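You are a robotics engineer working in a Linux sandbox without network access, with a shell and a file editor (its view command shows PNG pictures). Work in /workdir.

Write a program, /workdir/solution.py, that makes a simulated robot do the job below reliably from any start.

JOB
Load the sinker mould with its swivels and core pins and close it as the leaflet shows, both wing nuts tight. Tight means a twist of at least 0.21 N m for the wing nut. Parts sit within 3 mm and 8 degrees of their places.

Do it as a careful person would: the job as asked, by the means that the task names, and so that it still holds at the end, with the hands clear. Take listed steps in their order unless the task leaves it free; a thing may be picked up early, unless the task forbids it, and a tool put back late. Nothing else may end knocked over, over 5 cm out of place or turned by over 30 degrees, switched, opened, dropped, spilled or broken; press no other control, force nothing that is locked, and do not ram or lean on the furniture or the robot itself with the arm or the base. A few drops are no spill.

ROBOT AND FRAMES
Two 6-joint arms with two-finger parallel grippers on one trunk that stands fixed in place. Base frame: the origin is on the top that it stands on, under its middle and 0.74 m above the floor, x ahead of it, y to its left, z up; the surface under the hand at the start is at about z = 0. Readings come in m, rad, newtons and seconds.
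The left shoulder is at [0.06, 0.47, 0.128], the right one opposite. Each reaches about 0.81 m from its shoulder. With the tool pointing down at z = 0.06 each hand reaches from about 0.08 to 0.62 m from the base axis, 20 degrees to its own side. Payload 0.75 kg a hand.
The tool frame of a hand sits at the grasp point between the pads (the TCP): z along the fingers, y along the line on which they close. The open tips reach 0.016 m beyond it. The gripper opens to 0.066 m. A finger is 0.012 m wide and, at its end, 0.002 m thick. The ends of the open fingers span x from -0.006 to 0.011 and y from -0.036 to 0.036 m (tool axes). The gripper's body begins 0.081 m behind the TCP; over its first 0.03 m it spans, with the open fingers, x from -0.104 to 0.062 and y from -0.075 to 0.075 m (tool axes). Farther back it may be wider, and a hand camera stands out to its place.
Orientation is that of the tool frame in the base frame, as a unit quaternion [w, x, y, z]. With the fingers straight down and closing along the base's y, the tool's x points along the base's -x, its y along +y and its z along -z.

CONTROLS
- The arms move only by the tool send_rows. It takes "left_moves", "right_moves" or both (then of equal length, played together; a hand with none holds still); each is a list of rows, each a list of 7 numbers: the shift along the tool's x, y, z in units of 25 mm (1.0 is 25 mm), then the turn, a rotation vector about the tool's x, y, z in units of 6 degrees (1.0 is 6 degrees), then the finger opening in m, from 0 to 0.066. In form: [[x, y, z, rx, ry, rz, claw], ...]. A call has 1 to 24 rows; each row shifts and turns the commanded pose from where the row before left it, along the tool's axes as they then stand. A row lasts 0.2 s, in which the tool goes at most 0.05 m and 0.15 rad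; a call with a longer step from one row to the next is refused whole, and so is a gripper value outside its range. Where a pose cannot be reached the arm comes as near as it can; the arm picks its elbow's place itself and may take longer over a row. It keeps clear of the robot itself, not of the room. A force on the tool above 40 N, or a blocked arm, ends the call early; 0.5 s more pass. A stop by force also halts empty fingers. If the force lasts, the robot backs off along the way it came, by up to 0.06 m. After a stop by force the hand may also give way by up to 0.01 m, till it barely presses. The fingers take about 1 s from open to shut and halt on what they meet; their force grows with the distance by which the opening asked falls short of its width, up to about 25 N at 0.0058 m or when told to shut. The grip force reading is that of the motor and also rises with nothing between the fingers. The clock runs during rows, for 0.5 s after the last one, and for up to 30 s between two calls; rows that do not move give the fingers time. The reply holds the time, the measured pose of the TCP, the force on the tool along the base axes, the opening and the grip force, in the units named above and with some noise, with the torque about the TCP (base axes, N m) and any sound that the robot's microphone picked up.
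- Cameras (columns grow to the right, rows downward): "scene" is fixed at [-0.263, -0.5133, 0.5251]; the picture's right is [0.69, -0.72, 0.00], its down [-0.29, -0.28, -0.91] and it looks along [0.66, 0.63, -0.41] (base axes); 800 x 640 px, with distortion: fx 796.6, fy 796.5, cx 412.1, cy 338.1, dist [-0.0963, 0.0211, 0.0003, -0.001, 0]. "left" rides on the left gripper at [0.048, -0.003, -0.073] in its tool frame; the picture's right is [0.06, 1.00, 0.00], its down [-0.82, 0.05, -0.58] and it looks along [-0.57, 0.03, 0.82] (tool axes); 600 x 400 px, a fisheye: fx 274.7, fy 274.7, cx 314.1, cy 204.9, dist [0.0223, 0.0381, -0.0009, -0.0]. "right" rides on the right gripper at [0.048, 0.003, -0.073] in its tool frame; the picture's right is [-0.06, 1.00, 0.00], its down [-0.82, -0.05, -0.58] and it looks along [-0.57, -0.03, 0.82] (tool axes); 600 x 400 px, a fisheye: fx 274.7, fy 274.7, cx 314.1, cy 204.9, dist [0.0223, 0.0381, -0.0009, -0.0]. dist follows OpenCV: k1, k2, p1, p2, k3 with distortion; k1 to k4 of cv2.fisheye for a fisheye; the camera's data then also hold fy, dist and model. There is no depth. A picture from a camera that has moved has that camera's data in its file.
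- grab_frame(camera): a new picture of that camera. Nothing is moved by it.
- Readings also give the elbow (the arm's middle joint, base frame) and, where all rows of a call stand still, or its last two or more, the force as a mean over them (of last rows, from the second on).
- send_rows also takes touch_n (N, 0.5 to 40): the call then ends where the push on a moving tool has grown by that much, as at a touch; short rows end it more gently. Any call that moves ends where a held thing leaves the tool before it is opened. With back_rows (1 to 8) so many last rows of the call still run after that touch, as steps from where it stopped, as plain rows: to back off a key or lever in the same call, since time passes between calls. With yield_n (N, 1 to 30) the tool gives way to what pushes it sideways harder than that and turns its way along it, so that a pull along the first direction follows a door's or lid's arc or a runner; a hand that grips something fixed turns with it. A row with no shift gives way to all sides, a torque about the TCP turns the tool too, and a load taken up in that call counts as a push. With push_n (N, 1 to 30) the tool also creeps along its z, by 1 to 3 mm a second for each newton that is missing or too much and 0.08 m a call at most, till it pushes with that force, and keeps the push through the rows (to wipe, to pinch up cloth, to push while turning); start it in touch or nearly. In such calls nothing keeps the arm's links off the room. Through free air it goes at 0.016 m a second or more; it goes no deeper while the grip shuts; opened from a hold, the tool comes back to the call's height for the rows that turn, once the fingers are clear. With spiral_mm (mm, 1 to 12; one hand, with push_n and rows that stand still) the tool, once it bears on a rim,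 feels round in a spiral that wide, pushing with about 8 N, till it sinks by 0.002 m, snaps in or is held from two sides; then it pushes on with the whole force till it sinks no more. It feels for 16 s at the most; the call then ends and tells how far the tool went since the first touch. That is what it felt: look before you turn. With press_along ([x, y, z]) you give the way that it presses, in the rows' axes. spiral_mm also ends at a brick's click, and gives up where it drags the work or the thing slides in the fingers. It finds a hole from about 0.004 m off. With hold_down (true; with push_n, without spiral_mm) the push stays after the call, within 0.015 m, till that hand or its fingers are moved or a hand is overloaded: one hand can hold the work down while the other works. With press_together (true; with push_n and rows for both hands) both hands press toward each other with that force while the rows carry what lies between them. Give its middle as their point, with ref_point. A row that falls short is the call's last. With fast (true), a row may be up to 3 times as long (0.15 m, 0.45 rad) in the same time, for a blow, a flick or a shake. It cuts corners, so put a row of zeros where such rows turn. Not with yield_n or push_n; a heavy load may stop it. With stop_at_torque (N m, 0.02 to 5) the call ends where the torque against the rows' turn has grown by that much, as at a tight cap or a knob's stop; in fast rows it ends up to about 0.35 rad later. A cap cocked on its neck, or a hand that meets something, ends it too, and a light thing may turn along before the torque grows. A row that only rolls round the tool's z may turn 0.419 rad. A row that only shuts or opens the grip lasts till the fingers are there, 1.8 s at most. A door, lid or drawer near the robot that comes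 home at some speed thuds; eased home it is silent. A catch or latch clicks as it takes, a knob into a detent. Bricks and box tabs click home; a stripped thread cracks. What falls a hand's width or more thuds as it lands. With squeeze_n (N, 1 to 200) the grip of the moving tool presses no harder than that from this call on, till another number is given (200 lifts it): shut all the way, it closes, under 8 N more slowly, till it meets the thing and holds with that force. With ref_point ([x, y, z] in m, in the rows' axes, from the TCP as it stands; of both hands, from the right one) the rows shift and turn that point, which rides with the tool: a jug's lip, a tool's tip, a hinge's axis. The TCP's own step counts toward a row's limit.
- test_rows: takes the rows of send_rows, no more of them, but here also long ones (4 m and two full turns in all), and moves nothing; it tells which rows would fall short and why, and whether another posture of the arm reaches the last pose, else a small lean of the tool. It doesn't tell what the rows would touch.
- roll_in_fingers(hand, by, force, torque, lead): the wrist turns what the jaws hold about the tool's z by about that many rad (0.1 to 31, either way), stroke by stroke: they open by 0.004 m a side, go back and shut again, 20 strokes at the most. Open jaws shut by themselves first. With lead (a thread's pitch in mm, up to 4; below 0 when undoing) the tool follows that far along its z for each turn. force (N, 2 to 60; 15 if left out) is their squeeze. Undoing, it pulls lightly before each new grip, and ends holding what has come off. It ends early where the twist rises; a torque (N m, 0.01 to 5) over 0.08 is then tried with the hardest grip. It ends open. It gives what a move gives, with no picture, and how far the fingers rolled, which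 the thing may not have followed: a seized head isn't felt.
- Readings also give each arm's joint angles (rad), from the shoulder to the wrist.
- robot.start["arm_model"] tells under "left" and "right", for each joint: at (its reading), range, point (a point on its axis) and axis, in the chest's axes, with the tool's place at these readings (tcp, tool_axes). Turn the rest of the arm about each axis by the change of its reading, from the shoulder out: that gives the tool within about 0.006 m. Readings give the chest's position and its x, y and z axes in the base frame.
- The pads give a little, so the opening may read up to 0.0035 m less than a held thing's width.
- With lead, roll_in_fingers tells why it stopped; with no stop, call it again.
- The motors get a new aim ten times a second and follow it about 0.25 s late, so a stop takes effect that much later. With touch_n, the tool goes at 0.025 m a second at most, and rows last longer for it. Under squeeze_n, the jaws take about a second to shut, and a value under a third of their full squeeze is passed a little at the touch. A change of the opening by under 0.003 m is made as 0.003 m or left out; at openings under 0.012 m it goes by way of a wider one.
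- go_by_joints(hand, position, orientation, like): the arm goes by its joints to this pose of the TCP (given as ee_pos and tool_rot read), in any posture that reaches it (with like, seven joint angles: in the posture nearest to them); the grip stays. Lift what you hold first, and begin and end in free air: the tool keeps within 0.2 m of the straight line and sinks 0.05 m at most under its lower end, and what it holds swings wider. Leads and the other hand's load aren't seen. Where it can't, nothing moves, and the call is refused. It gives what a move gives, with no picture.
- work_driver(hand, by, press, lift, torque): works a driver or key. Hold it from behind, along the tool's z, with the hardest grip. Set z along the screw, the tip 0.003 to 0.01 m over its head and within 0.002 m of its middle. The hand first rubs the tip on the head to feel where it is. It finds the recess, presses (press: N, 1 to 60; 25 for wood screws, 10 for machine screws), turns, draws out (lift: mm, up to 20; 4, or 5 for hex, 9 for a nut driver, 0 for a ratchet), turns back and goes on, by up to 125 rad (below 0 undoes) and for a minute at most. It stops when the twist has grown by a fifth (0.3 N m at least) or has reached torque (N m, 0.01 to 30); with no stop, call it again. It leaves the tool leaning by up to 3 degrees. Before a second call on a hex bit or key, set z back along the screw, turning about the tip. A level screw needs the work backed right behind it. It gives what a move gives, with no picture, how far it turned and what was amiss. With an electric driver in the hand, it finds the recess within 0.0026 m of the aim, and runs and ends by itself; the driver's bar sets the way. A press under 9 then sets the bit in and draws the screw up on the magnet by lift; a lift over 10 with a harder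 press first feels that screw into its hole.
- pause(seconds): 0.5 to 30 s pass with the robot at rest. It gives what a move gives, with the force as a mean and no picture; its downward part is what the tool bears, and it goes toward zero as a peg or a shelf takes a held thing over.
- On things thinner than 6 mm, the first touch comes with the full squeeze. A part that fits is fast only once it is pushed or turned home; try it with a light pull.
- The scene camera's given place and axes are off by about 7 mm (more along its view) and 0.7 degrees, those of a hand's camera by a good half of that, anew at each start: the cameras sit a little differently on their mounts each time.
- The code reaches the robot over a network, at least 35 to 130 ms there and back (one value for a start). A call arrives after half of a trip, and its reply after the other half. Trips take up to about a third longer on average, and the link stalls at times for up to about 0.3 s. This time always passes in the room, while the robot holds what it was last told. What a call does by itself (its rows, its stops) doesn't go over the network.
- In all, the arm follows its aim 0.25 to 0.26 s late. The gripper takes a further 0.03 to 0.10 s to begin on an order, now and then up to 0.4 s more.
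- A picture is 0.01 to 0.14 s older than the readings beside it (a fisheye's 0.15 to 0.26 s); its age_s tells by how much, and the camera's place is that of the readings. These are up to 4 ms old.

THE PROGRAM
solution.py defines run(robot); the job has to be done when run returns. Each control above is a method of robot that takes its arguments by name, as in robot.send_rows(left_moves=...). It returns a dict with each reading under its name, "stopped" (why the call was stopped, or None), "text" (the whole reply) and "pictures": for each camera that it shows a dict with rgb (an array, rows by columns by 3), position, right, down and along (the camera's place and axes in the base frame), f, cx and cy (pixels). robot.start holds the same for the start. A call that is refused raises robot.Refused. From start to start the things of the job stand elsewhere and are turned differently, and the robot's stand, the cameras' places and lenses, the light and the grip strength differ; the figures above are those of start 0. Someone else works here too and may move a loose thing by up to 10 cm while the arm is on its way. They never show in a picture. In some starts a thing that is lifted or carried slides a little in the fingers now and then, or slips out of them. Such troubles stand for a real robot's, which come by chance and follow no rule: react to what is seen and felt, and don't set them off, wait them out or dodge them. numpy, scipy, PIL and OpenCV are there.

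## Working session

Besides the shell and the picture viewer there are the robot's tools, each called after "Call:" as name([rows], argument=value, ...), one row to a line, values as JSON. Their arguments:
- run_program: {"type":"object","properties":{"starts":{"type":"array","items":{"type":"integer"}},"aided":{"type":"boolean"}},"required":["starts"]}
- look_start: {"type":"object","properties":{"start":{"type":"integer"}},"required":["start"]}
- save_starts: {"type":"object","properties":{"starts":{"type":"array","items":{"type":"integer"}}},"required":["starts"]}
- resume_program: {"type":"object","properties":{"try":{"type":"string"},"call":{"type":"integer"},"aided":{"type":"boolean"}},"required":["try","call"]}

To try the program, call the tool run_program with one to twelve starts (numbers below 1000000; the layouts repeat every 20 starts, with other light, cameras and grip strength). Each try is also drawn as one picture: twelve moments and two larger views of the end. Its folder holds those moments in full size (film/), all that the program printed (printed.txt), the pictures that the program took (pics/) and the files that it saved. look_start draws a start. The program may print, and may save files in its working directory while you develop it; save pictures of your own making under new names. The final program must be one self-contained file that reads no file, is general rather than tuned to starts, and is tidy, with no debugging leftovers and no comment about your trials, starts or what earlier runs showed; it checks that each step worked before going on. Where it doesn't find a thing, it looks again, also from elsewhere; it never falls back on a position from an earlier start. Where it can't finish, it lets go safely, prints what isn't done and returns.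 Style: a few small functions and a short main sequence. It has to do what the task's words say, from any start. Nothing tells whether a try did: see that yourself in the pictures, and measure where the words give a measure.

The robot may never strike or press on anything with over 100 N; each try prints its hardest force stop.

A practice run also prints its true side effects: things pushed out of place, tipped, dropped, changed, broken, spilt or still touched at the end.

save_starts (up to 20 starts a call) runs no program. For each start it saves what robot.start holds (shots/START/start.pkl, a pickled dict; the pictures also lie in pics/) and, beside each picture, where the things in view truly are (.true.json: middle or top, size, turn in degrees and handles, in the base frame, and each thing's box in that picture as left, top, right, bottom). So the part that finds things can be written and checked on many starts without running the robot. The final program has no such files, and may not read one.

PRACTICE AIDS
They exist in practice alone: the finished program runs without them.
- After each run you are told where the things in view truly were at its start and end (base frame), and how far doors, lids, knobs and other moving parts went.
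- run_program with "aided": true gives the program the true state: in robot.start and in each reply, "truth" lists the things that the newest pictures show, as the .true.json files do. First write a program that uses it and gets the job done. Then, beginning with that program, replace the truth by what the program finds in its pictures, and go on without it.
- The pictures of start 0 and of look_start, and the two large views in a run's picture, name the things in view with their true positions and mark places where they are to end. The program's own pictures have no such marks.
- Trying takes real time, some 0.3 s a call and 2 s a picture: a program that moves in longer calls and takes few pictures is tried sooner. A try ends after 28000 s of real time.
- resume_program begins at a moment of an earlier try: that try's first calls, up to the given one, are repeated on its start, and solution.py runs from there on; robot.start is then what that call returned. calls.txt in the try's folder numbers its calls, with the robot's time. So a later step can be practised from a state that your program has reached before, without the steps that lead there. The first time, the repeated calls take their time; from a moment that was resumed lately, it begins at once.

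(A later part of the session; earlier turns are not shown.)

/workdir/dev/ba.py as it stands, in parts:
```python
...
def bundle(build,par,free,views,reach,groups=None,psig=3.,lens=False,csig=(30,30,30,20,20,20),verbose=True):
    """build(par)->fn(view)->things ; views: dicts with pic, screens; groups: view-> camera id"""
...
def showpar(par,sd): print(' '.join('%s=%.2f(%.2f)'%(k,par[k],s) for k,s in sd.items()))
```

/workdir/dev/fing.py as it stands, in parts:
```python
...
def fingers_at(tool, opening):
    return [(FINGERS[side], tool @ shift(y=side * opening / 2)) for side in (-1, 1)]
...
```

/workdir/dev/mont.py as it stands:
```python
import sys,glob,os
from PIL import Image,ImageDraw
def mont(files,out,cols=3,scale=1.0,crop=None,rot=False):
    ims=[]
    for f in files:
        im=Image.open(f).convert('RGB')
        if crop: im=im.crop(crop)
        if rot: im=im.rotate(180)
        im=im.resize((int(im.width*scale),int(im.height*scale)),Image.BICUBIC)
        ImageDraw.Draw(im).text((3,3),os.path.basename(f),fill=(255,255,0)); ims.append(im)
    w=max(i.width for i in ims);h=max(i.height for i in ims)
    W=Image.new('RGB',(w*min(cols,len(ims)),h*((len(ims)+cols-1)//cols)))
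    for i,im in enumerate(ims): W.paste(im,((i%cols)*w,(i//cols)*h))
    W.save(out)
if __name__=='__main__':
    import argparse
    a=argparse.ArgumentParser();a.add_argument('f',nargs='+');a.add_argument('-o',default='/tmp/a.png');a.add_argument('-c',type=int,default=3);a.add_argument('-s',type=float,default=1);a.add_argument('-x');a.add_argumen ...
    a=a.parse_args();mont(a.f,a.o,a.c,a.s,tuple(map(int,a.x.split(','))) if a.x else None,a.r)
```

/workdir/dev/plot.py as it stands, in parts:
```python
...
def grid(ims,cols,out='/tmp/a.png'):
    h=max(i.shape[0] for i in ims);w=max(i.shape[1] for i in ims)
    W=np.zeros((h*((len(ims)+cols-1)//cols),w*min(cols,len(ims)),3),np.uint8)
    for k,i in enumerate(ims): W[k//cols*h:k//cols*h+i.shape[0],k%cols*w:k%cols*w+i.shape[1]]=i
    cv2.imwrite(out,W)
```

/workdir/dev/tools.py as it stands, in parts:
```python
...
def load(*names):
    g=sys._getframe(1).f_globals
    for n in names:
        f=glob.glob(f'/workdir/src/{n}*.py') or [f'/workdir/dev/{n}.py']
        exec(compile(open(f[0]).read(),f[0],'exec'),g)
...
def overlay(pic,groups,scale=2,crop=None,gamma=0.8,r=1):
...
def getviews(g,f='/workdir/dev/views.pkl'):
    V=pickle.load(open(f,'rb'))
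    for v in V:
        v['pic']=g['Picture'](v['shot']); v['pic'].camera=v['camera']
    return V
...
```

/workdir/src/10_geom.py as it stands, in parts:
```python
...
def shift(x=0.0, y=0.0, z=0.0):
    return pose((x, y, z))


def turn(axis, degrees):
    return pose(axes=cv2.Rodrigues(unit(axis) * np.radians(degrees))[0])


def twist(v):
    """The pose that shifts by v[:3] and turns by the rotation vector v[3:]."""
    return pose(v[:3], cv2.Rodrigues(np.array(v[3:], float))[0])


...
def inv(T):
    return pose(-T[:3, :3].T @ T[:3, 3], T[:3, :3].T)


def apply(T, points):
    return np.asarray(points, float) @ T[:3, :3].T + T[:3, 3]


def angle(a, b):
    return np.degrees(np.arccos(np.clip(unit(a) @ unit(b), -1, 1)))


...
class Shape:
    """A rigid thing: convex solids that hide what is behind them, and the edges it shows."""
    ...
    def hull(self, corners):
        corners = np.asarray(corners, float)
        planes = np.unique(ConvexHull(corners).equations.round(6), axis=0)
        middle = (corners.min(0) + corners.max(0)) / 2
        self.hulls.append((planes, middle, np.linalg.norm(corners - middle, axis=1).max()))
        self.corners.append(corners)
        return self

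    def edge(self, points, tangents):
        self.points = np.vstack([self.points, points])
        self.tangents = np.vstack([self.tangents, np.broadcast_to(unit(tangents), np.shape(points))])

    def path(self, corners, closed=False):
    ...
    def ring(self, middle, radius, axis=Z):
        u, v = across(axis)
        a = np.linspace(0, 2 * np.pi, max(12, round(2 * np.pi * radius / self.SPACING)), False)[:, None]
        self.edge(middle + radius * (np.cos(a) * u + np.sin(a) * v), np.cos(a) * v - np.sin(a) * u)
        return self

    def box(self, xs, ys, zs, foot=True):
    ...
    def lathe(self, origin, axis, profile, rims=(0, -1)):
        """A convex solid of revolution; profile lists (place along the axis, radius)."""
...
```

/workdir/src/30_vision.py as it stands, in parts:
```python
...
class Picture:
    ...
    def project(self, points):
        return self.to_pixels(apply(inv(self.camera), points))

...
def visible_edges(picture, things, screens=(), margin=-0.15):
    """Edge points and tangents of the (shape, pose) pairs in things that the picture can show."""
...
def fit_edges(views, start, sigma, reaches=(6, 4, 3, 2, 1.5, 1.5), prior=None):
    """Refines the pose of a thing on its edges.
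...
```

View /tmp/a.png

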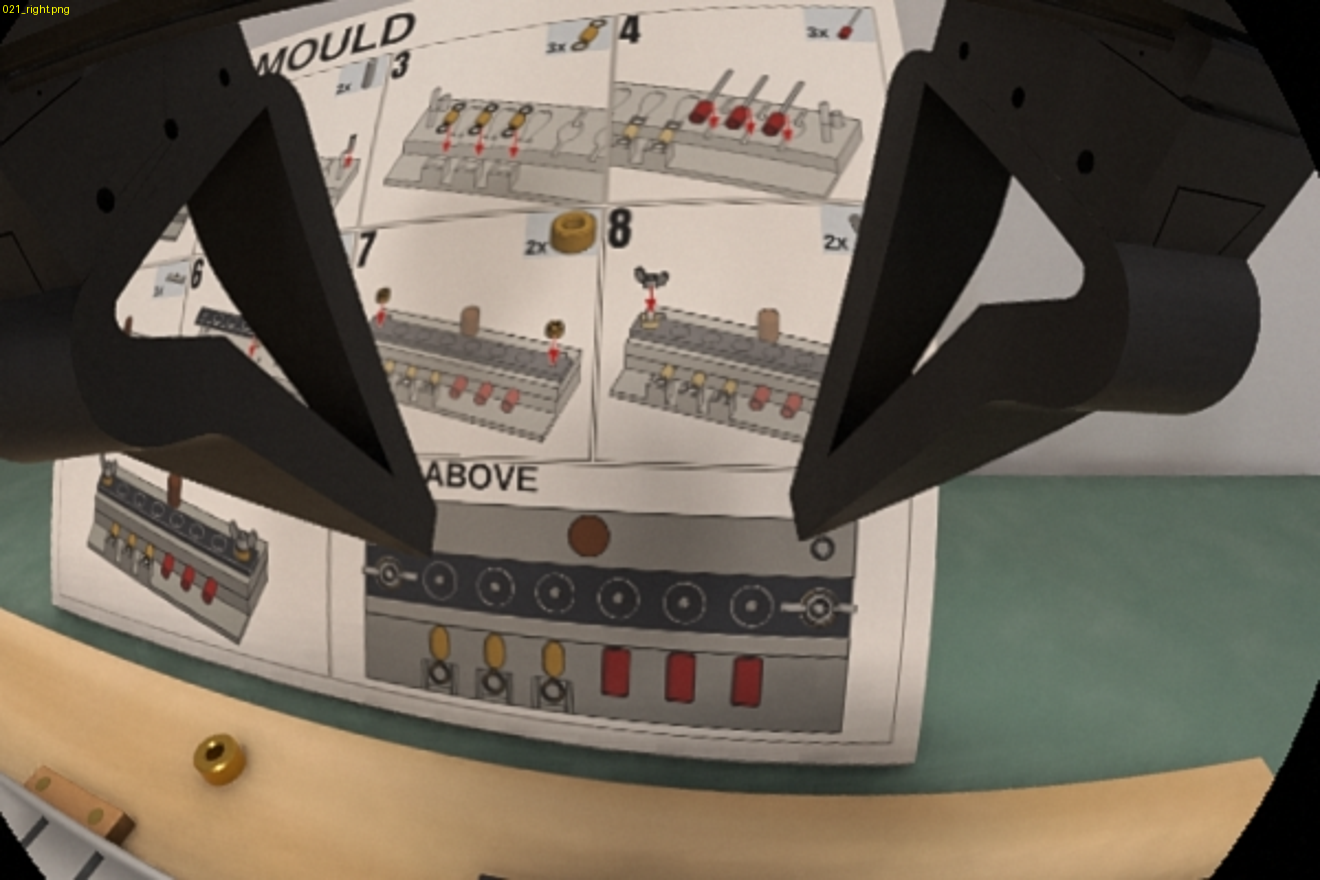

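View /tmp/b.png

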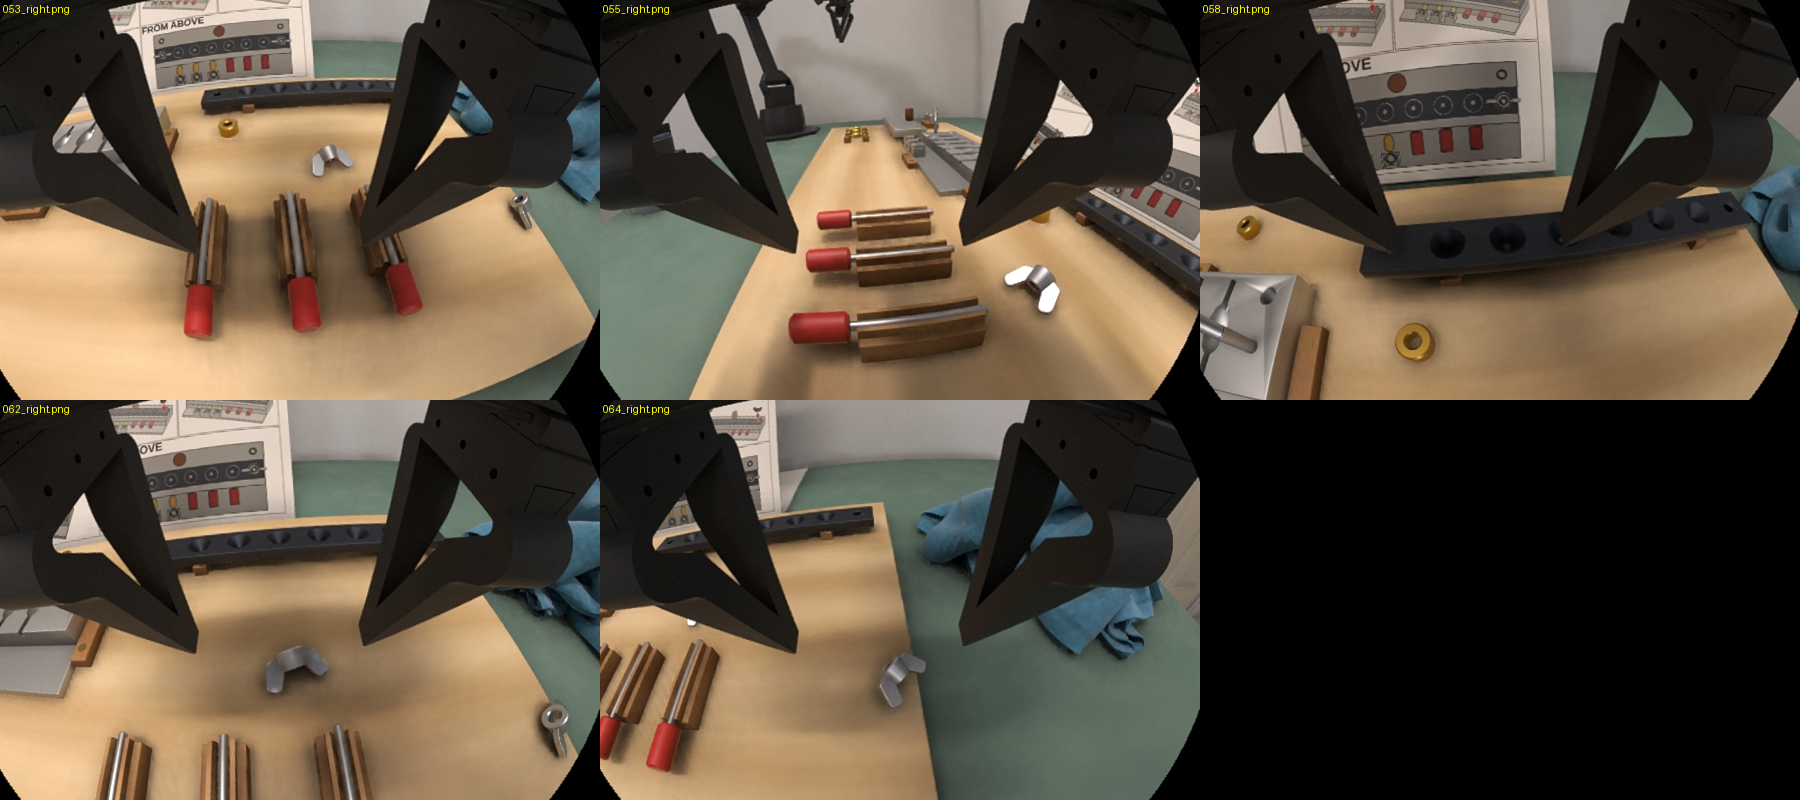

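```bash
cd /workdir && python3 -c "
import pickle,numpy as np
s=pickle.load(open('shots/3/start.pkl','rb'))
for k,v in s.items():
    if k not in('pictures','text','arm_model'): print(k,v)
for j in s['arm_model']['left'].items(): print(j)
print(s['text'][:1500])
print({k:v for k,v in s['pictures']['left'].items() if k!='rgb'})
import glob,json
names={}
for f in glob.glob('shots/*/pics/*.true.json'):
    for t in json.load(open(f))['things']: names.setdefault(t['name'],set()).add((f.split('/')[1],tuple(t['centre']),tuple(t['size'])))
for n,v in names.items(): print(n,len(v), sorted(v)[:4] if len(v)<25 and n not in('sprue plate','lower mould half','upper mould half') else '')
"; python3 dev/mont.py shots/{0,1,2,3,4,5,8,9,10,11,18,19}/pics/000_scene.png -s 0.5 -c 4 -o /tmp/a.png
```

```text
stopped None
clock 0.0
left_ee_pos [0.3401, 0.0915, 0.2293]
left_tool_rot [-0.007, 0.002, 1.0, 0.009]
left_ft_force [-0.2, -0.1, 0.0]
left_wrist_torque [0.01, 0.02, -0.04]
left_opening 0.066
left_grasp_force 0.1
left_joint angles [0.934, 0.435, 0.0, 0.955, 0.0, 1.775, 0.927]
left_elbow [0.1672, 0.3252, 0.3749]
right_ee_pos [0.3132, -0.1626, 0.2509]
right_tool_rot [-0.007, -0.004, 1.0, -0.008]
right_ft_force [0.6, 0.5, 0.3]
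right_wrist_torque [0.01, 0.01, -0.03]
right_opening 0.066
right_grasp_force 0.1
right_joint angles [0.881, 0.152, 0.0, 1.302, 0.002, 1.709, 0.873]
right_elbow [0.1259, -0.3891, 0.416]
chest position [0.0001, 0.0001, 0.128]
chest axes [[1.0, 0.0004, 0.0], [-0.0004, 1.0, 0.0], [0.0, 0.0, 1.0]]
('at', [0.93305, 0.43511, 0.0, 0.9547, 0.00052, 1.77483, 0.92712])
('range', [[-3.05433, 3.05433], [-1.81514, 1.22173], [0.0, 0.0], [0.03491, 3.10669], [-3.05433, 3.05433], [-1.8326, 2.19911], [-3.05433, 3.05433]])
('point', [[0.06, 0.47, -0.048], [0.06, 0.47, 0.0], [0.06, 0.47, 0.0], [0.1674, 0.325, 0.247], [0.2845, 0.1669, 0.283], [0.3431, 0.0879, 0.301], [0.3416, 0.0898, 0.1963]])
('axis', [[0.0, 0.0, -1.0], [0.8035, 0.5953, 0.0], [0.0, 0.0, 0.0], [0.8035, 0.5953, 0.0], [-0.5856, 0.7904, -0.18], [0.8036, 0.5952, -0.0006], [0.0141, -0.0181, 0.9997]])
('slides', [False, False, False, False, False, False, False])
('tcp', [0.3404, 0.0915, 0.1013])
('tool_axes', [[-0.9999, 0.0052, 0.0134], [0.0055, 0.9998, 0.018], [-0.0133, 0.0181, -0.9997]])
clock: 0.0
left_ee_pos: [0.3401, 0.0915, 0.2293]
left_tool_rot: [-0.007, 0.002, 1.0, 0.009]
left_ft_force: [-0.2, -0.1, 0.0]
left_wrist_torque: [0.01, 0.02, -0.04]
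left_opening: 0.066
left_grasp_force: 0.1
left_joint angles: [0.934, 0.435, 0.0, 0.955, 0.0, 1.775, 0.927]
left_elbow: [0.1672, 0.3252, 0.3749]
right_ee_pos: [0.3132, -0.1626, 0.2509]
right_tool_rot: [-0.007, -0.004, 1.0, -0.008]
right_ft_force: [0.6, 0.5, 0.3]
right_wrist_torque: [0.01, 0.01, -0.03]
right_opening: 0.066
right_grasp_force: 0.1
right_joint angles: [0.881, 0.152, 0.0, 1.302, 0.002, 1.709, 0.873]
right_elbow: [0.1259, -0.3891, 0.416]
chest position: [0.0001, 0.0001, 0.128]
chest axes: [[1.0, 0.0004, 0.0], [-0.0004, 1.0, 0.0], [0.0, 0.0, 1.0]]
{'position': array([0.2939, 0.0865, 0.3035]), 'right': array([-0.0532,  0.9984,  0.0196]), 'down': array([0.8245, 0.0328, 0.5649]), 'along': array([ 0.5634,  0.0462, -0.8249]), 'f': 274.7, 'cx': 314.1, 'cy': 204.9, 'fy': 274.7, 'dist': array([ 0.0223,  0.0381, -0.0009, -0.    ]), 'model': 'fisheye', 'age_s': 0.223}
locating dowel 40 
barrel swivel 60 
core pin 60 
upper mould half 20 
sprue plate 20 
spacer collar 40 
wing nut 40 
lower mould half 20 
mould project board 20 [('0', (0.36, 0.11, 0.017), (0.76, 0.3, 0.034)), ('1', (0.36, 0.01, 0.017), (0.76, 0.3, 0.034)), ('10', (0.36, 0.01, 0.017), (0.76, 0.3, 0.034)), ('11', (0.36, 0.01, 0.017), (0.76, 0.3, 0.034))]
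```

View /tmp/a.png

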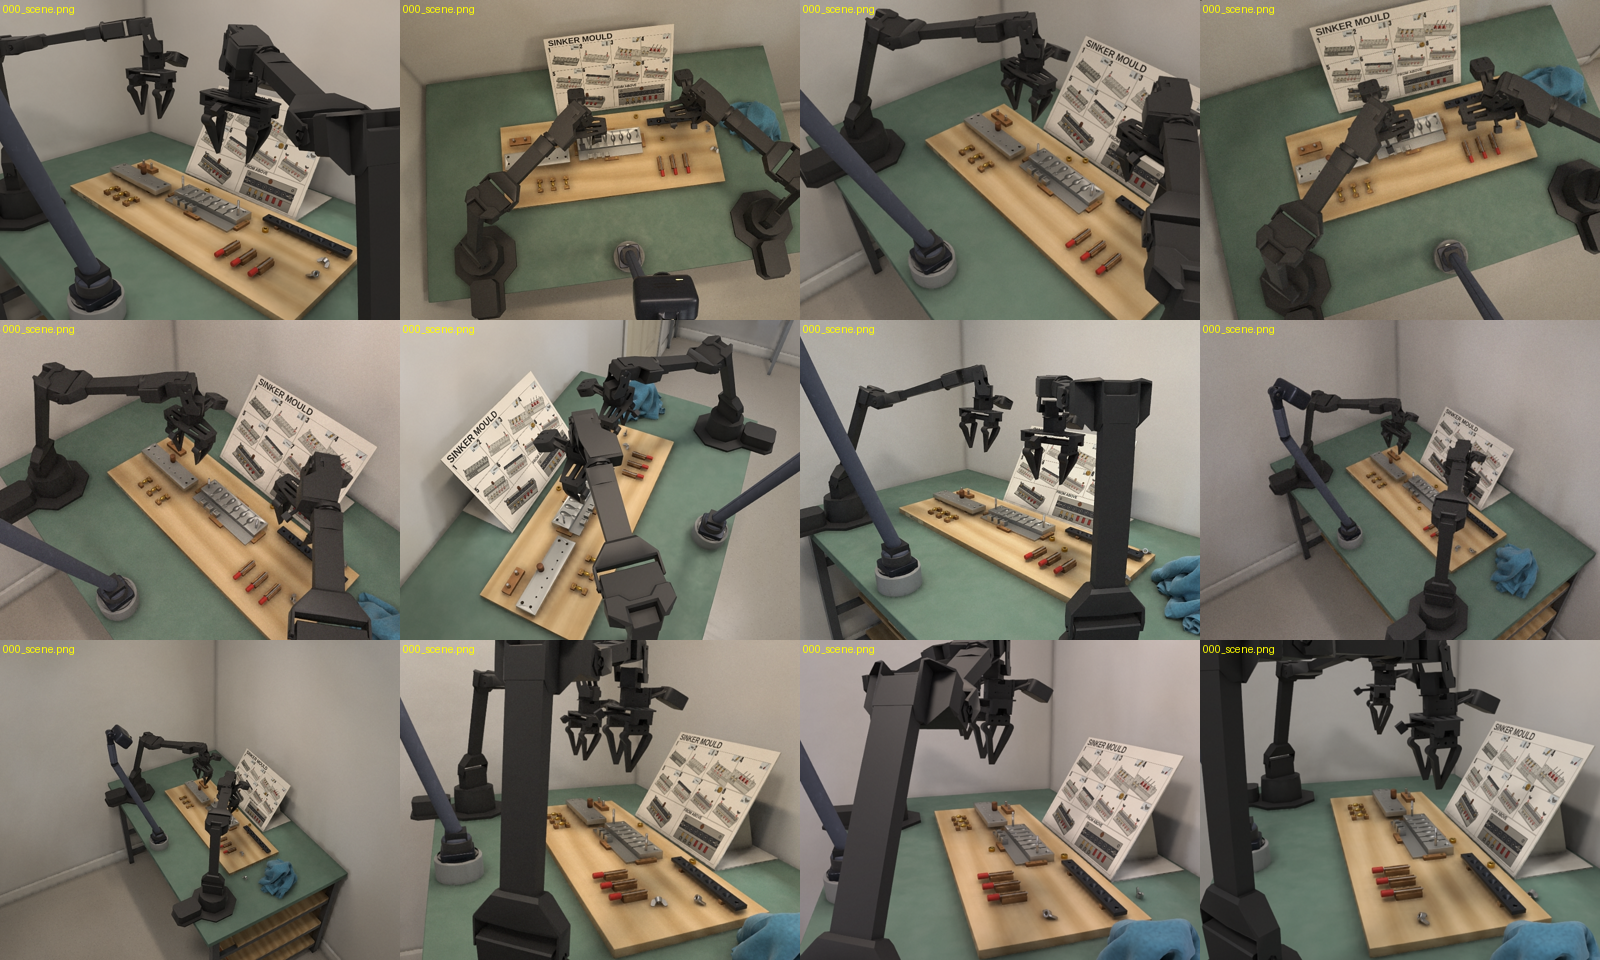

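```bash
cd /workdir && cat > /tmp/n.py <<'E'
import sys; sys.path.insert(0,'/workdir/dev')
from tools import *
load('10','30','ba','fing','m1')
ims=[]
for f,c in (('062',(303,134)),('064',(300,120)),('055',(167,110)),('062',(45,70)),('053',(270,238)),('058',(386,58))):
    im=cv2.imread(f'runs/004_start14/pics/{f}_right.png')[c[1]-42:c[1]+42,c[0]-42:c[0]+42]
    ims.append(cv2.resize(im,None,fx=6,fy=6,interpolation=cv2.INTER_CUBIC)[::-1,::-1])
grid(ims,3)
for f in ('views','views2','views3'):
    V=pickle.load(open(f'dev/{f}.pkl','rb')); print(f,len(V),V[0].keys(),[ (v.get('start'),v.get('name')) for v in V[::12]])
E
python3 /tmp/n.py
```

```text
views 219 dict_keys(['shot', 'side', 'w', 'mount', 'yb', 'st', 'camera', 'share', 'tool', 'reading']) [(None, None), (None, None), (None, None), (None, None), (None, None), (None, None), (None, None), (None, None), (None, None), (None, None), (None, None), (None, None), (None, None), (None, None), (None, None), (None, None), (None, None), (None, None), (None, None)]
views2 116 dict_keys(['shot', 'side', 'w', 'mount', 'yb', 'st', 'camera', 'share', 'tool', 'reading']) [(None, None), (None, None), (None, None), (None, None), (None, None), (None, None), (None, None), (None, None), (None, None), (None, None)]
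views3 204 dict_keys(['shot', 'side', 'w', 'mount', 'yb', 'st', 'camera', 'share', 'tool', 'reading']) [(None, None), (None, None), (None, None), (None, None), (None, None), (None, None), (None, None), (None, None), (None, None), (None, None), (None, None), (None, None), (None, None), (None, None), (None, None), (None, None), (None, None)]
```

View /tmp/a.png

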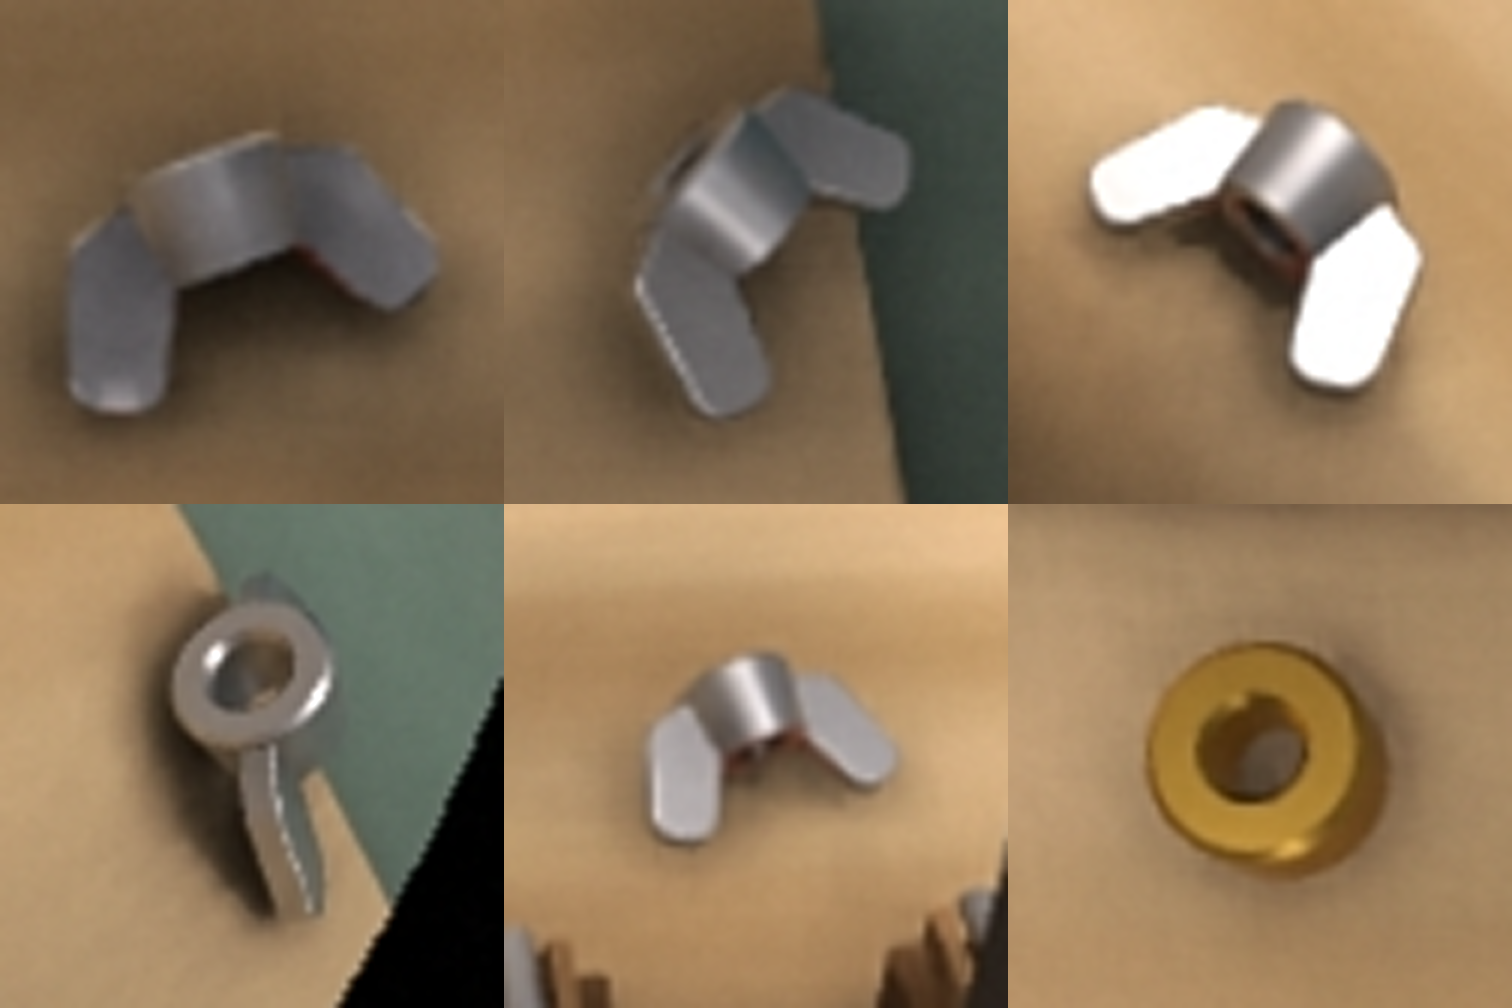

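```bash
cd /workdir && cat > /tmp/n.py <<'E'
import sys; sys.path.insert(0,'/workdir/dev')
from tools import *
load('10','30','ba','fing','m1')
V=[v for v in getviews(globals()) if str(v['st']).find('14')>=0 or v['st']==4 or 1]
print(set(str(v['st']) for v in V))
par=dict(r0=7,r1=5.5,h=8,rh=3.3,t=1.2,ax=6.8,az=1.5,bx=10.5,bz=3,cx=15.5,cz=13.5,dx=15,dz=15.8,ex=12.5,ez=17,fx=10.3,fz=16.3,gx=5.4,gz=8)
def nut(p):
    s=Shape().lathe((0,0,0),Z,[(0,p['r0']),(p['h'],p['r1'])]).ring(np.zeros(3),p['rh']).ring(p['h']*Z,p['rh'])
    for m in (-1,1):
        F=[[(m*p[k+'x'],t*p['t'],p[k+'z']) for k in 'abcdefg'] for t in (-1,1)]
        s.path(F[0]).path(F[1]).hull(F[0]+F[1])
    return s
N=nut(par)
T=json.load(open('shots/14/pics/000_scene.true.json'))['things']
print([t for t in T if t['name']=='wing nut'])
W=[v for v in V if '14' in str(v['st']) and v['share']>.6]
c=np.array((0,-241,23.))
W=sorted(W,key=lambda v:np.linalg.norm(v['camera'][:3,3]-c))
U=[]
for v in W:
    scr=fingers_at(v['camera']@inv(v['mount']),v['w']); v['screens']=scr
    P,_=visible_edges(v['pic'],[(N,shift(*c))],scr,2)
    if len(P)>40: U.append(v)
U=U[:9]; print([round(np.linalg.norm(v['camera'][:3,3]-c)) for v in U])
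best=(0,)
for yaw in range(0,360,15):
    T=shift(*c)@turn(Z,yaw)@turn(X,118)@shift(z=-8.5)
    for reaches in ((8,6,4),(3,2,1.5)):
        vs=[]
        for v in U[:5]:
            P,t=visible_edges(v['pic'],[(N,T)],v['screens'],2); vs.append((v['pic'],apply(inv(T),P),t@T[:3,:3]))
        T,sh,_=fit_edges(vs,T,(3,3,3,10,10,10),reaches)
    if sh>best[0]: best=(sh,yaw,T)
print(best); T0=best[2]
par.update(tx=0,ty=0,tz=0,rx=0,ry=0,rz=0)
def build(p):
    th=[(nut(p),T0@twist([p['tx'],p['ty'],p['tz'],p['rx']/10,p['ry']/10,p['rz']/10]))]
    return lambda v:th
for v in U: v['prior']=v['camera']
for r in (3,3,2,2,1.5,1.5,1.5): sd=bundle(build,par,list(par),U,r,csig=(.15,.15,.15,.03,.03,.03),psig=.5,verbose=r==1.5)
showpar(par,sd); th=build(par)(0); print(th[0][1], angle(th[0][1][:3,2],Z), apply(th[0][1],(0,0,8.5)))
ims=[]
for v in U:
    P,_=visible_edges(v['pic'],th,v['screens'],2); u=v['pic'].project(c); k=int(4500/np.linalg.norm(v['camera'][:3,3]-c))+4
    ims.append(overlay(v['pic'],[P],200/k,(u[0]-k,u[1]-k,u[0]+k,u[1]+k),r=1.5))
grid(ims,3)
E
python3 /tmp/n.py
```

```text
{'13', '0', '14'}
[{'name': 'wing nut', 'centre': [0.36, -0.231, 0.023], 'size': [0.031, 0.014, 0.017], 'yaw': -73.0, 'tilt': 118, 'foot_top_z': [0.013, 0.034], 'box': [593, 306, 615, 321]}, {'name': 'wing nut', 'centre': [0.301, -0.361, 0.023], 'size': [0.031, 0.014, 0.017], 'yaw': -39.0, 'tilt': 121, 'foot_top_z': [0.012, 0.034], 'box': [690, 349, 706, 370]}]
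[132, 145, 149, 164, 166, 179, 187, 193, 197]
(np.float64(0.45), 300, array([[   0.39,   -0.42,   -0.82,    5.7 ],
       [  -0.92,   -0.21,   -0.33, -238.35],
       [  -0.03,    0.89,   -0.46,   29.1 ],
       [   0.  ,    0.  ,    0.  ,    1.  ]]))
reach 1.5 rms 0.56 share 0.59 
reach 1.5 rms 0.55 share 0.60 
reach 1.5 rms 0.54 share 0.58 
r0=6.53(0.16) r1=5.23(0.15) h=8.62(0.13) rh=2.93(0.22) t=-0.04(0.19) ax=7.01(0.48) az=0.93(0.29) bx=11.70(0.21) bz=2.77(0.28) cx=15.45(0.17) cz=12.98(0.33) dx=14.16(0.34) dz=15.14(0.38) ex=12.61(0.48) ez=15.80(0.28) fx=9.84(0.23) fz=16.43(0.26) gx=4.82(0.31) gz=8.36(0.44) tx=0.78(0.11) ty=0.50(0.21) tz=-0.19(0.12) rx=-0.10(0.15) ry=-0.67(0.07) rz=0.64(0.12)
[[   0.31   -0.43   -0.85    5.96]
 [  -0.95   -0.15   -0.27 -239.1 ]
 [  -0.01    0.89   -0.45   29.61]
 [   0.      0.      0.      1.  ]] 116.99355374690846 [  -1.25 -241.41   25.75]
```

View /tmp/a.png

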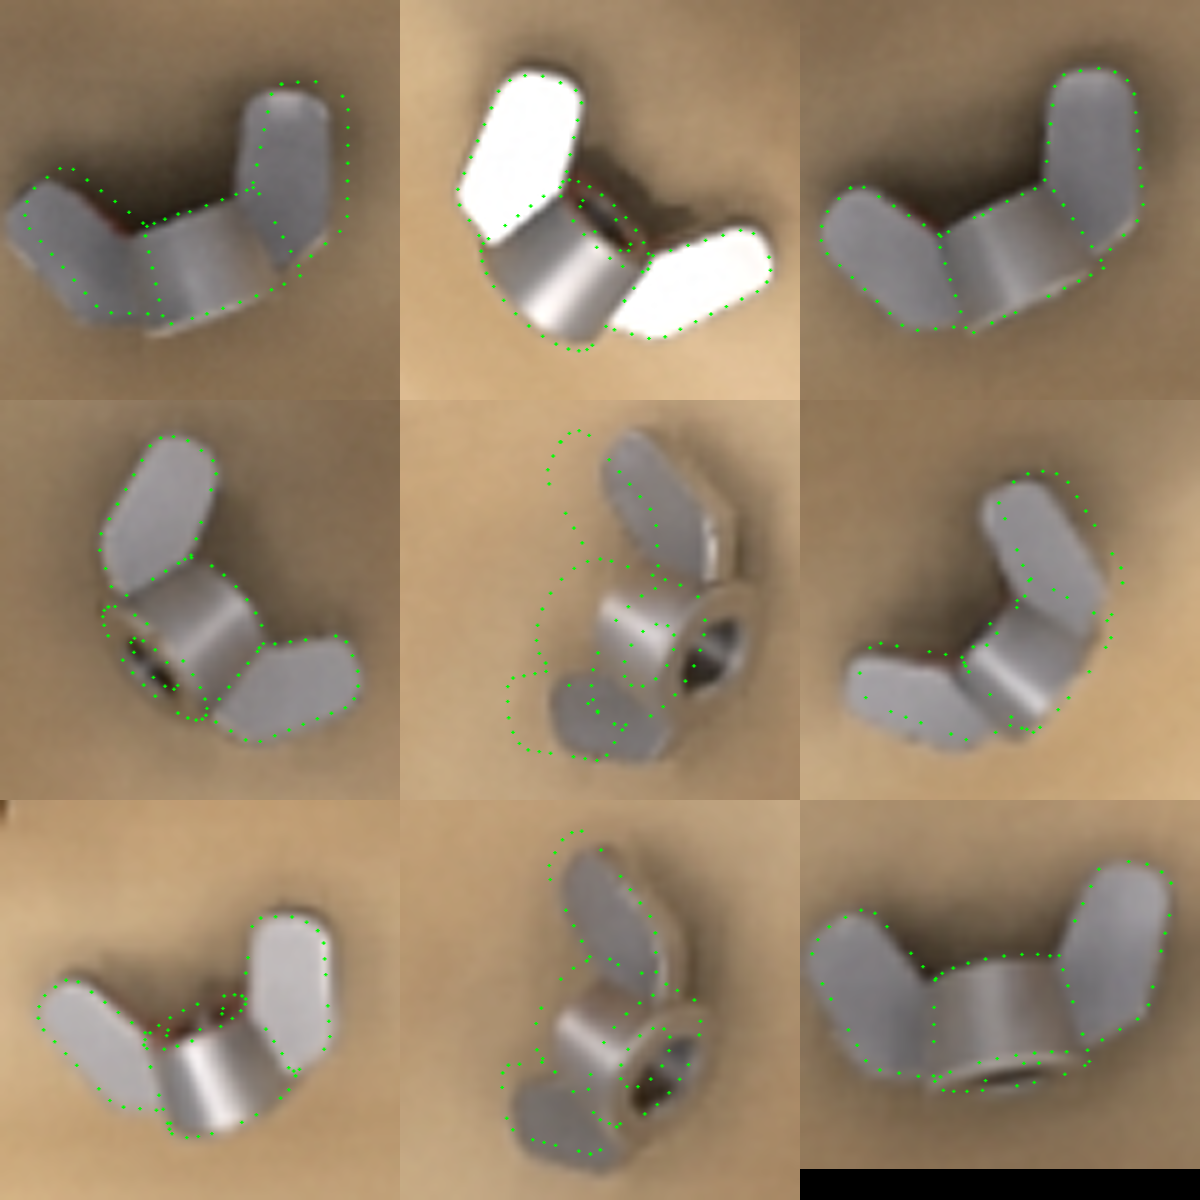

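```bash
cd /workdir && cat > src/20_shapes.py <<'E'


# -------------------------------------------------------------------- shapes
# The board's frame has its origin on the table under the board's middle, x away from the robot.
# The lower half's frame is the board's when it sits in its stops; the other parts have their own.

BOARD_TOP, PARTING, STUD_TOP = 18.0, 38.0, 80.0
STUD_X, DOWEL_X, END_Y = 42.0, 67.0, 98.0
CAVITIES = (70.0, 42.0, 14.0)
RESTS = (165.0, 210.0, 255.0)
SIDES = (1, -1)


def make_board():
    s = Shape().box((-150, 150), (-380, 380), (0, 18))
    for xs in ((-25.3, -13.9), (79.7, 91.5)):
        s.box(xs, (-24.8, 24.8), (18, 26))
        for side in SIDES:
            s.ring((np.mean(xs), 16 * side, 26), 2.9)
    for side in SIDES:
        s.box((8.2, 58), (112.9 * side, 124.3 * side), (18, 26))
        s.ring((17, 118.6 * side, 26), 2.9).ring((49, 118.6 * side, 26), 2.9)
        s.box((81, 109), (-259.6 + 70 * side, -250.4 + 70 * side), (18, 26))
        s.ring((85, 310 + 20 * side, 30), 5.3)
        for y in RESTS:
            s.box((-85 + 10.7 * side, -85 + 22.5 * side), (y - 8.8, y + 8.8), (18, 28.8))
            s.box((-84, -36), (2.3 * side - y, 4.5 * side - y), (28, 32.2), foot=False)
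    for y in RESTS:
        s.box((-84, -36), (-y - 8.3, -y + 8.3), (18, 28))
    return s.box((72, 98), (272.5, 347.5), (18, 30))


def make_lower():
    s = Shape().box((20.9, 78.7), (-112, 112), (18, PARTING), foot=False).box((-13, 20.9), (-112, 112), (18, 24))
    pocket = ((20.9, 6.3), (33.5, 6.3), (33.5, 2.5), (58, 8.1), (67.1, 6.9), (71.4, 2.9), (71.4, 0))
    groove = ((20.9, 2.2), (34.9, 2.2), (39, 5.9), (48, 8.4), (57.6, 5.9), (61.7, 2.2), (75, 2.2))
    for side in SIDES:
        s.lathe((STUD_X, END_Y * side, 0), Z, [(PARTING, 2.9), (STUD_TOP - 0.4, 2.9)])
        s.ring((DOWEL_X, END_Y * side, PARTING), 4.45)
        for y in CAVITIES:
            s.box((-12.8, 2.6), (y + 7.3 * side, y + 8.8 * side), (24, 38.5))
            s.path([(x, y + w * side, PARTING) for x, w in pocket])
            s.path([(x, w * side - y, PARTING) for x, w in groove])
    for y in CAVITIES:
        s.box((-12.8, 2.6), (y - 7.3, y + 7.3), (24, 34.4), foot=False)
    return s


def make_upper():
    """Origin: on its underside, midway between the stud holes."""
    s = Shape().box((-20.9, 36.8), (-112, 112), (0.3, 14)).lathe((26, 0, 0), Z, [(14, 8.8), (41.3, 8.8)])
    for side in SIDES:
        s.ring((0, END_Y * side, 14), 3.45).ring((DOWEL_X - STUD_X, END_Y * side, 14), 4.2)
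        for y in CAVITIES:
            s.ring((0, y * side, 14), 2.1)
    return s


def make_plate():
    """Origin: in the middle of its underside."""
    s = Shape().box((-13, 13), (-112, 112), (0.3, 8))
    for side in SIDES:
        s.ring((0, END_Y * side, 8), 3.4)
        for y in CAVITIES:
            s.ring((0, y * side, 8), 8.2)
    return s


def make_swivel():
    """Origin: in its middle, with x through both rings and z square to them."""
    s = Shape().lathe((0, 0, 0), X, [(-8.1, 2), (-4.5, 4.7), (4.5, 4.7), (8.1, 2)], rims=())
    for side in SIDES:
        s.ring((15 * side, 0, 0), 5.3).ring((15 * side, 0, 0), 3.7)
    return s


def make_pin():
    """Origin: in the middle of the handle, with x toward the rod's end."""
    s = Shape().lathe((0, 0, 0), X, [(-10.7, 5.8), (10.7, 5.8)])
    return s.lathe((0, 0, 0), X, [(10.7, 1.8), (65, 1.8)], rims=(-1,))


def make_nut():
    """Origin: in the middle of its foot, with x along the wings."""
    s = Shape().lathe((0, 0, 0), Z, [(0, 6.8), (8.5, 5.3)]).ring((0, 0, 0), 3.3).ring((0, 0, 8.5), 3.1)
    wing = ((6.8, 1), (11.5, 2.8), (15.4, 13.2), (14.7, 15.4), (12.4, 16.5), (10, 16.2), (5.2, 8.5))
    for side in SIDES:
        faces = [[(x * side, y, z) for x, z in wing] for y in (-1.2, 1.2)]
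        s.path(faces[0]).path(faces[1]).hull(faces[0] + faces[1])
    return s


def make_collar():
    return Shape().lathe((0, 0, 0), Z, [(-4.5, 7.7), (4.5, 7.7)]).ring((0, 0, -4.5), 3.6).ring((0, 0, 4.5), 3.6)


def make_finger(side):
    """One finger in the tool's frame, at an opening of zero."""
    m = np.array([1, side, 1])
    s = Shape().path(m * [(8.3, 0, 14.6), (-1.1, 0, 14.6), (-21.5, 5.72, -40.4)])
    s.path(m * [(8.3, 2, 14.6), (17, 20.9, -28.4)])
    s.hull(m * [(8.3, 0, 14.6), (-1.1, 0, 14.6), (8.3, 2, 14.6), (-1.1, 2, 14.6),
                (-27.5, 7.4, -56.5), (-27.5, 33, -56.5), (19.2, 5.7, -40.5), (19.2, 26.2, -40.5)])
    s.hull(m * [(10.5 + 12 * np.cos(a), y, -48.5 + 12 * np.sin(a)) for a in np.arange(0, 6.2, 0.52) for y in (6.5, 33)])
    return s.hull(m * [(x, y, z) for x in (-30, 12) for y in (6.5, 42) for z in (-56, -80)])


FINGERS = {side: make_finger(side) for side in SIDES}


def fingers_at(tool, opening):
    return [(FINGERS[side], tool @ shift(y=side * opening / 2)) for side in SIDES]
E
python3 - <<'E'
import re
p='/workdir/src/10_geom.py'; s=open(p).read()
s=s.replace("self.edge(middle + radius * (np.cos(a)","self.edge(np.asarray(middle) + radius * (np.cos(a)")
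open(p,'w').write(s)
E
cat > /tmp/n.py <<'E'
import sys; sys.path.insert(0,'/workdir/dev')
from tools import *
load('10','30','ba','fing','20')
W=[(make_board(),np.eye(4)),(make_lower(),np.eye(4)),(make_upper(),shift(2,255,26)),(make_plate(),shift(95,-255,26))]+[(make_pin(),shift(-98.2,-y,31.3)) for y in RESTS]+[(make_swivel(),shift(-85,y,30.3)) for y in RESTS]
V=[v for v in getviews(globals()) if str(v['st'])=='14' and v['share']>.5]
def near(c,n):
    U=[]
    for v in sorted(V,key=lambda v:np.linalg.norm(v['camera'][:3,3]-c)):
        scr=fingers_at(v['camera']@inv(v['mount']),v['w']); v['screens']=scr
        P,_=visible_edges(v['pic'],[(make_nut(),shift(*c))],scr,2)
        if len(P)>40: U.append(v)
        if len(U)==n: break
    for v in U:
        pic=v['pic']
        for reaches in ((6,4,3),(2,1.5,1.5,1.5)):
            P2,T2=visible_edges(pic,W,v['screens'],2); c=pic.camera
            F,share,_=fit_edges([(pic,apply(inv(c),P2),T2@c[:3,:3])],c,(10,10,10,5,5,5),reaches); pic.camera=c@inv(F)@c
        v['prior']=pic.camera; print(round(share,2),end=' ')
    return U
c=np.array((0,-241,23.)); U=near(c,9)
par=dict(r0=6.8,r1=5.3,h=8.5,rh=3.3,t=1.2,ax=6.8,az=1,bx=11.5,bz=2.8,cx=15.4,cz=13.2,dx=14.7,dz=15.4,ex=12.4,ez=16.5,fx=10,fz=16.2,gx=5.2,gz=8.5)
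def nut(p):
    s=Shape().lathe((0,0,0),Z,[(0,p['r0']),(p['h'],p['r1'])]).ring(np.zeros(3),p['rh']).ring(p['h']*Z,p['rh'])
    for m in (-1,1):
        F=[[(m*p[k+'x'],t*p['t'],p[k+'z']) for k in 'abcdefg'] for t in (-1,1)]
        s.path(F[0]).path(F[1]).hull(F[0]+F[1])
    return s
N=nut(par)
best=(0,)
for yaw in (275,287,300):
  for dz in (0,2):
    T=shift(*c)@shift(z=dz)@turn(Z,yaw)@turn(X,118)@shift(z=-8.5)
    for reaches in ((8,6,4),(3,2,1.5)):
        vs=[]
        for v in U:
            P,t=visible_edges(v['pic'],[(N,T)],v['screens'],2); vs.append((v['pic'],apply(inv(T),P),t@T[:3,:3]))
        T,sh,_=fit_edges(vs,T,(3,3,3,10,10,10),reaches)
    if sh>best[0]: best=(sh,yaw,T)
print(best); T0=best[2]
par.update(tx=0,ty=0,tz=0,rx=0,ry=0,rz=0)
def build(p):
    th=[(nut(p),T0@twist([p['tx'],p['ty'],p['tz'],p['rx']/10,p['ry']/10,p['rz']/10]))]
    return lambda v:th
for r in (3,2,2,1.5,1.5,1.5): sd=bundle(build,par,[k for k in par if k!='t'],U,r,csig=(.3,.3,.3,.03,.03,.03),psig=.3,verbose=r==1.5)
showpar(par,sd); th=build(par)(0); print(th[0][1], angle(th[0][1][:3,2],Z), apply(th[0][1],(0,0,8.5)))
ims=[]
for v in U:
    P,_=visible_edges(v['pic'],th,v['screens'],2); u=v['pic'].project(c); k=int(4500/np.linalg.norm(v['camera'][:3,3]-c))+4
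    ims.append(overlay(v['pic'],[P],150/k,(u[0]-k,u[1]-k,u[0]+k,u[1]+k),r=1.5))
grid(ims,5)
E
python3 /tmp/n.py
```

```text
0.62 0.76 0.89 0.81 0.74 0.61 0.7 0.74 0.85 (np.float64(0.6352624495289367), 287, array([[   0.3 ,   -0.42,   -0.86,    7.04],
       [  -0.96,   -0.12,   -0.27, -239.06],
       [   0.01,    0.9 ,   -0.44,   27.64],
       [   0.  ,    0.  ,    0.  ,    1.  ]]))
reach 1.5 rms 0.52 share 0.73 
reach 1.5 rms 0.51 share 0.72 
reach 1.5 rms 0.51 share 0.73 
r0=6.63(0.14) r1=5.33(0.14) h=9.17(0.11) rh=3.84(0.15) ax=6.76(0.28) az=1.10(0.21) bx=11.84(0.16) bz=3.49(0.20) cx=15.29(0.14) cz=13.05(0.26) dx=14.61(0.23) dz=15.36(0.22) ex=12.39(0.29) ez=16.25(0.20) fx=9.78(0.17) fz=16.71(0.20) gx=5.15(0.21) gz=8.53(0.27) tx=0.02(0.13) ty=0.18(0.20) tz=-0.29(0.12) rx=0.11(0.11) ry=0.04(0.06) rz=-0.12(0.10)
[[   0.3    -0.43   -0.85    7.23]
 [  -0.95   -0.13   -0.27 -239.02]
 [   0.      0.89   -0.45   27.93]
 [   0.      0.      0.      1.  ]] 116.53906816104396 [  -0.01 -241.36   24.13]
```

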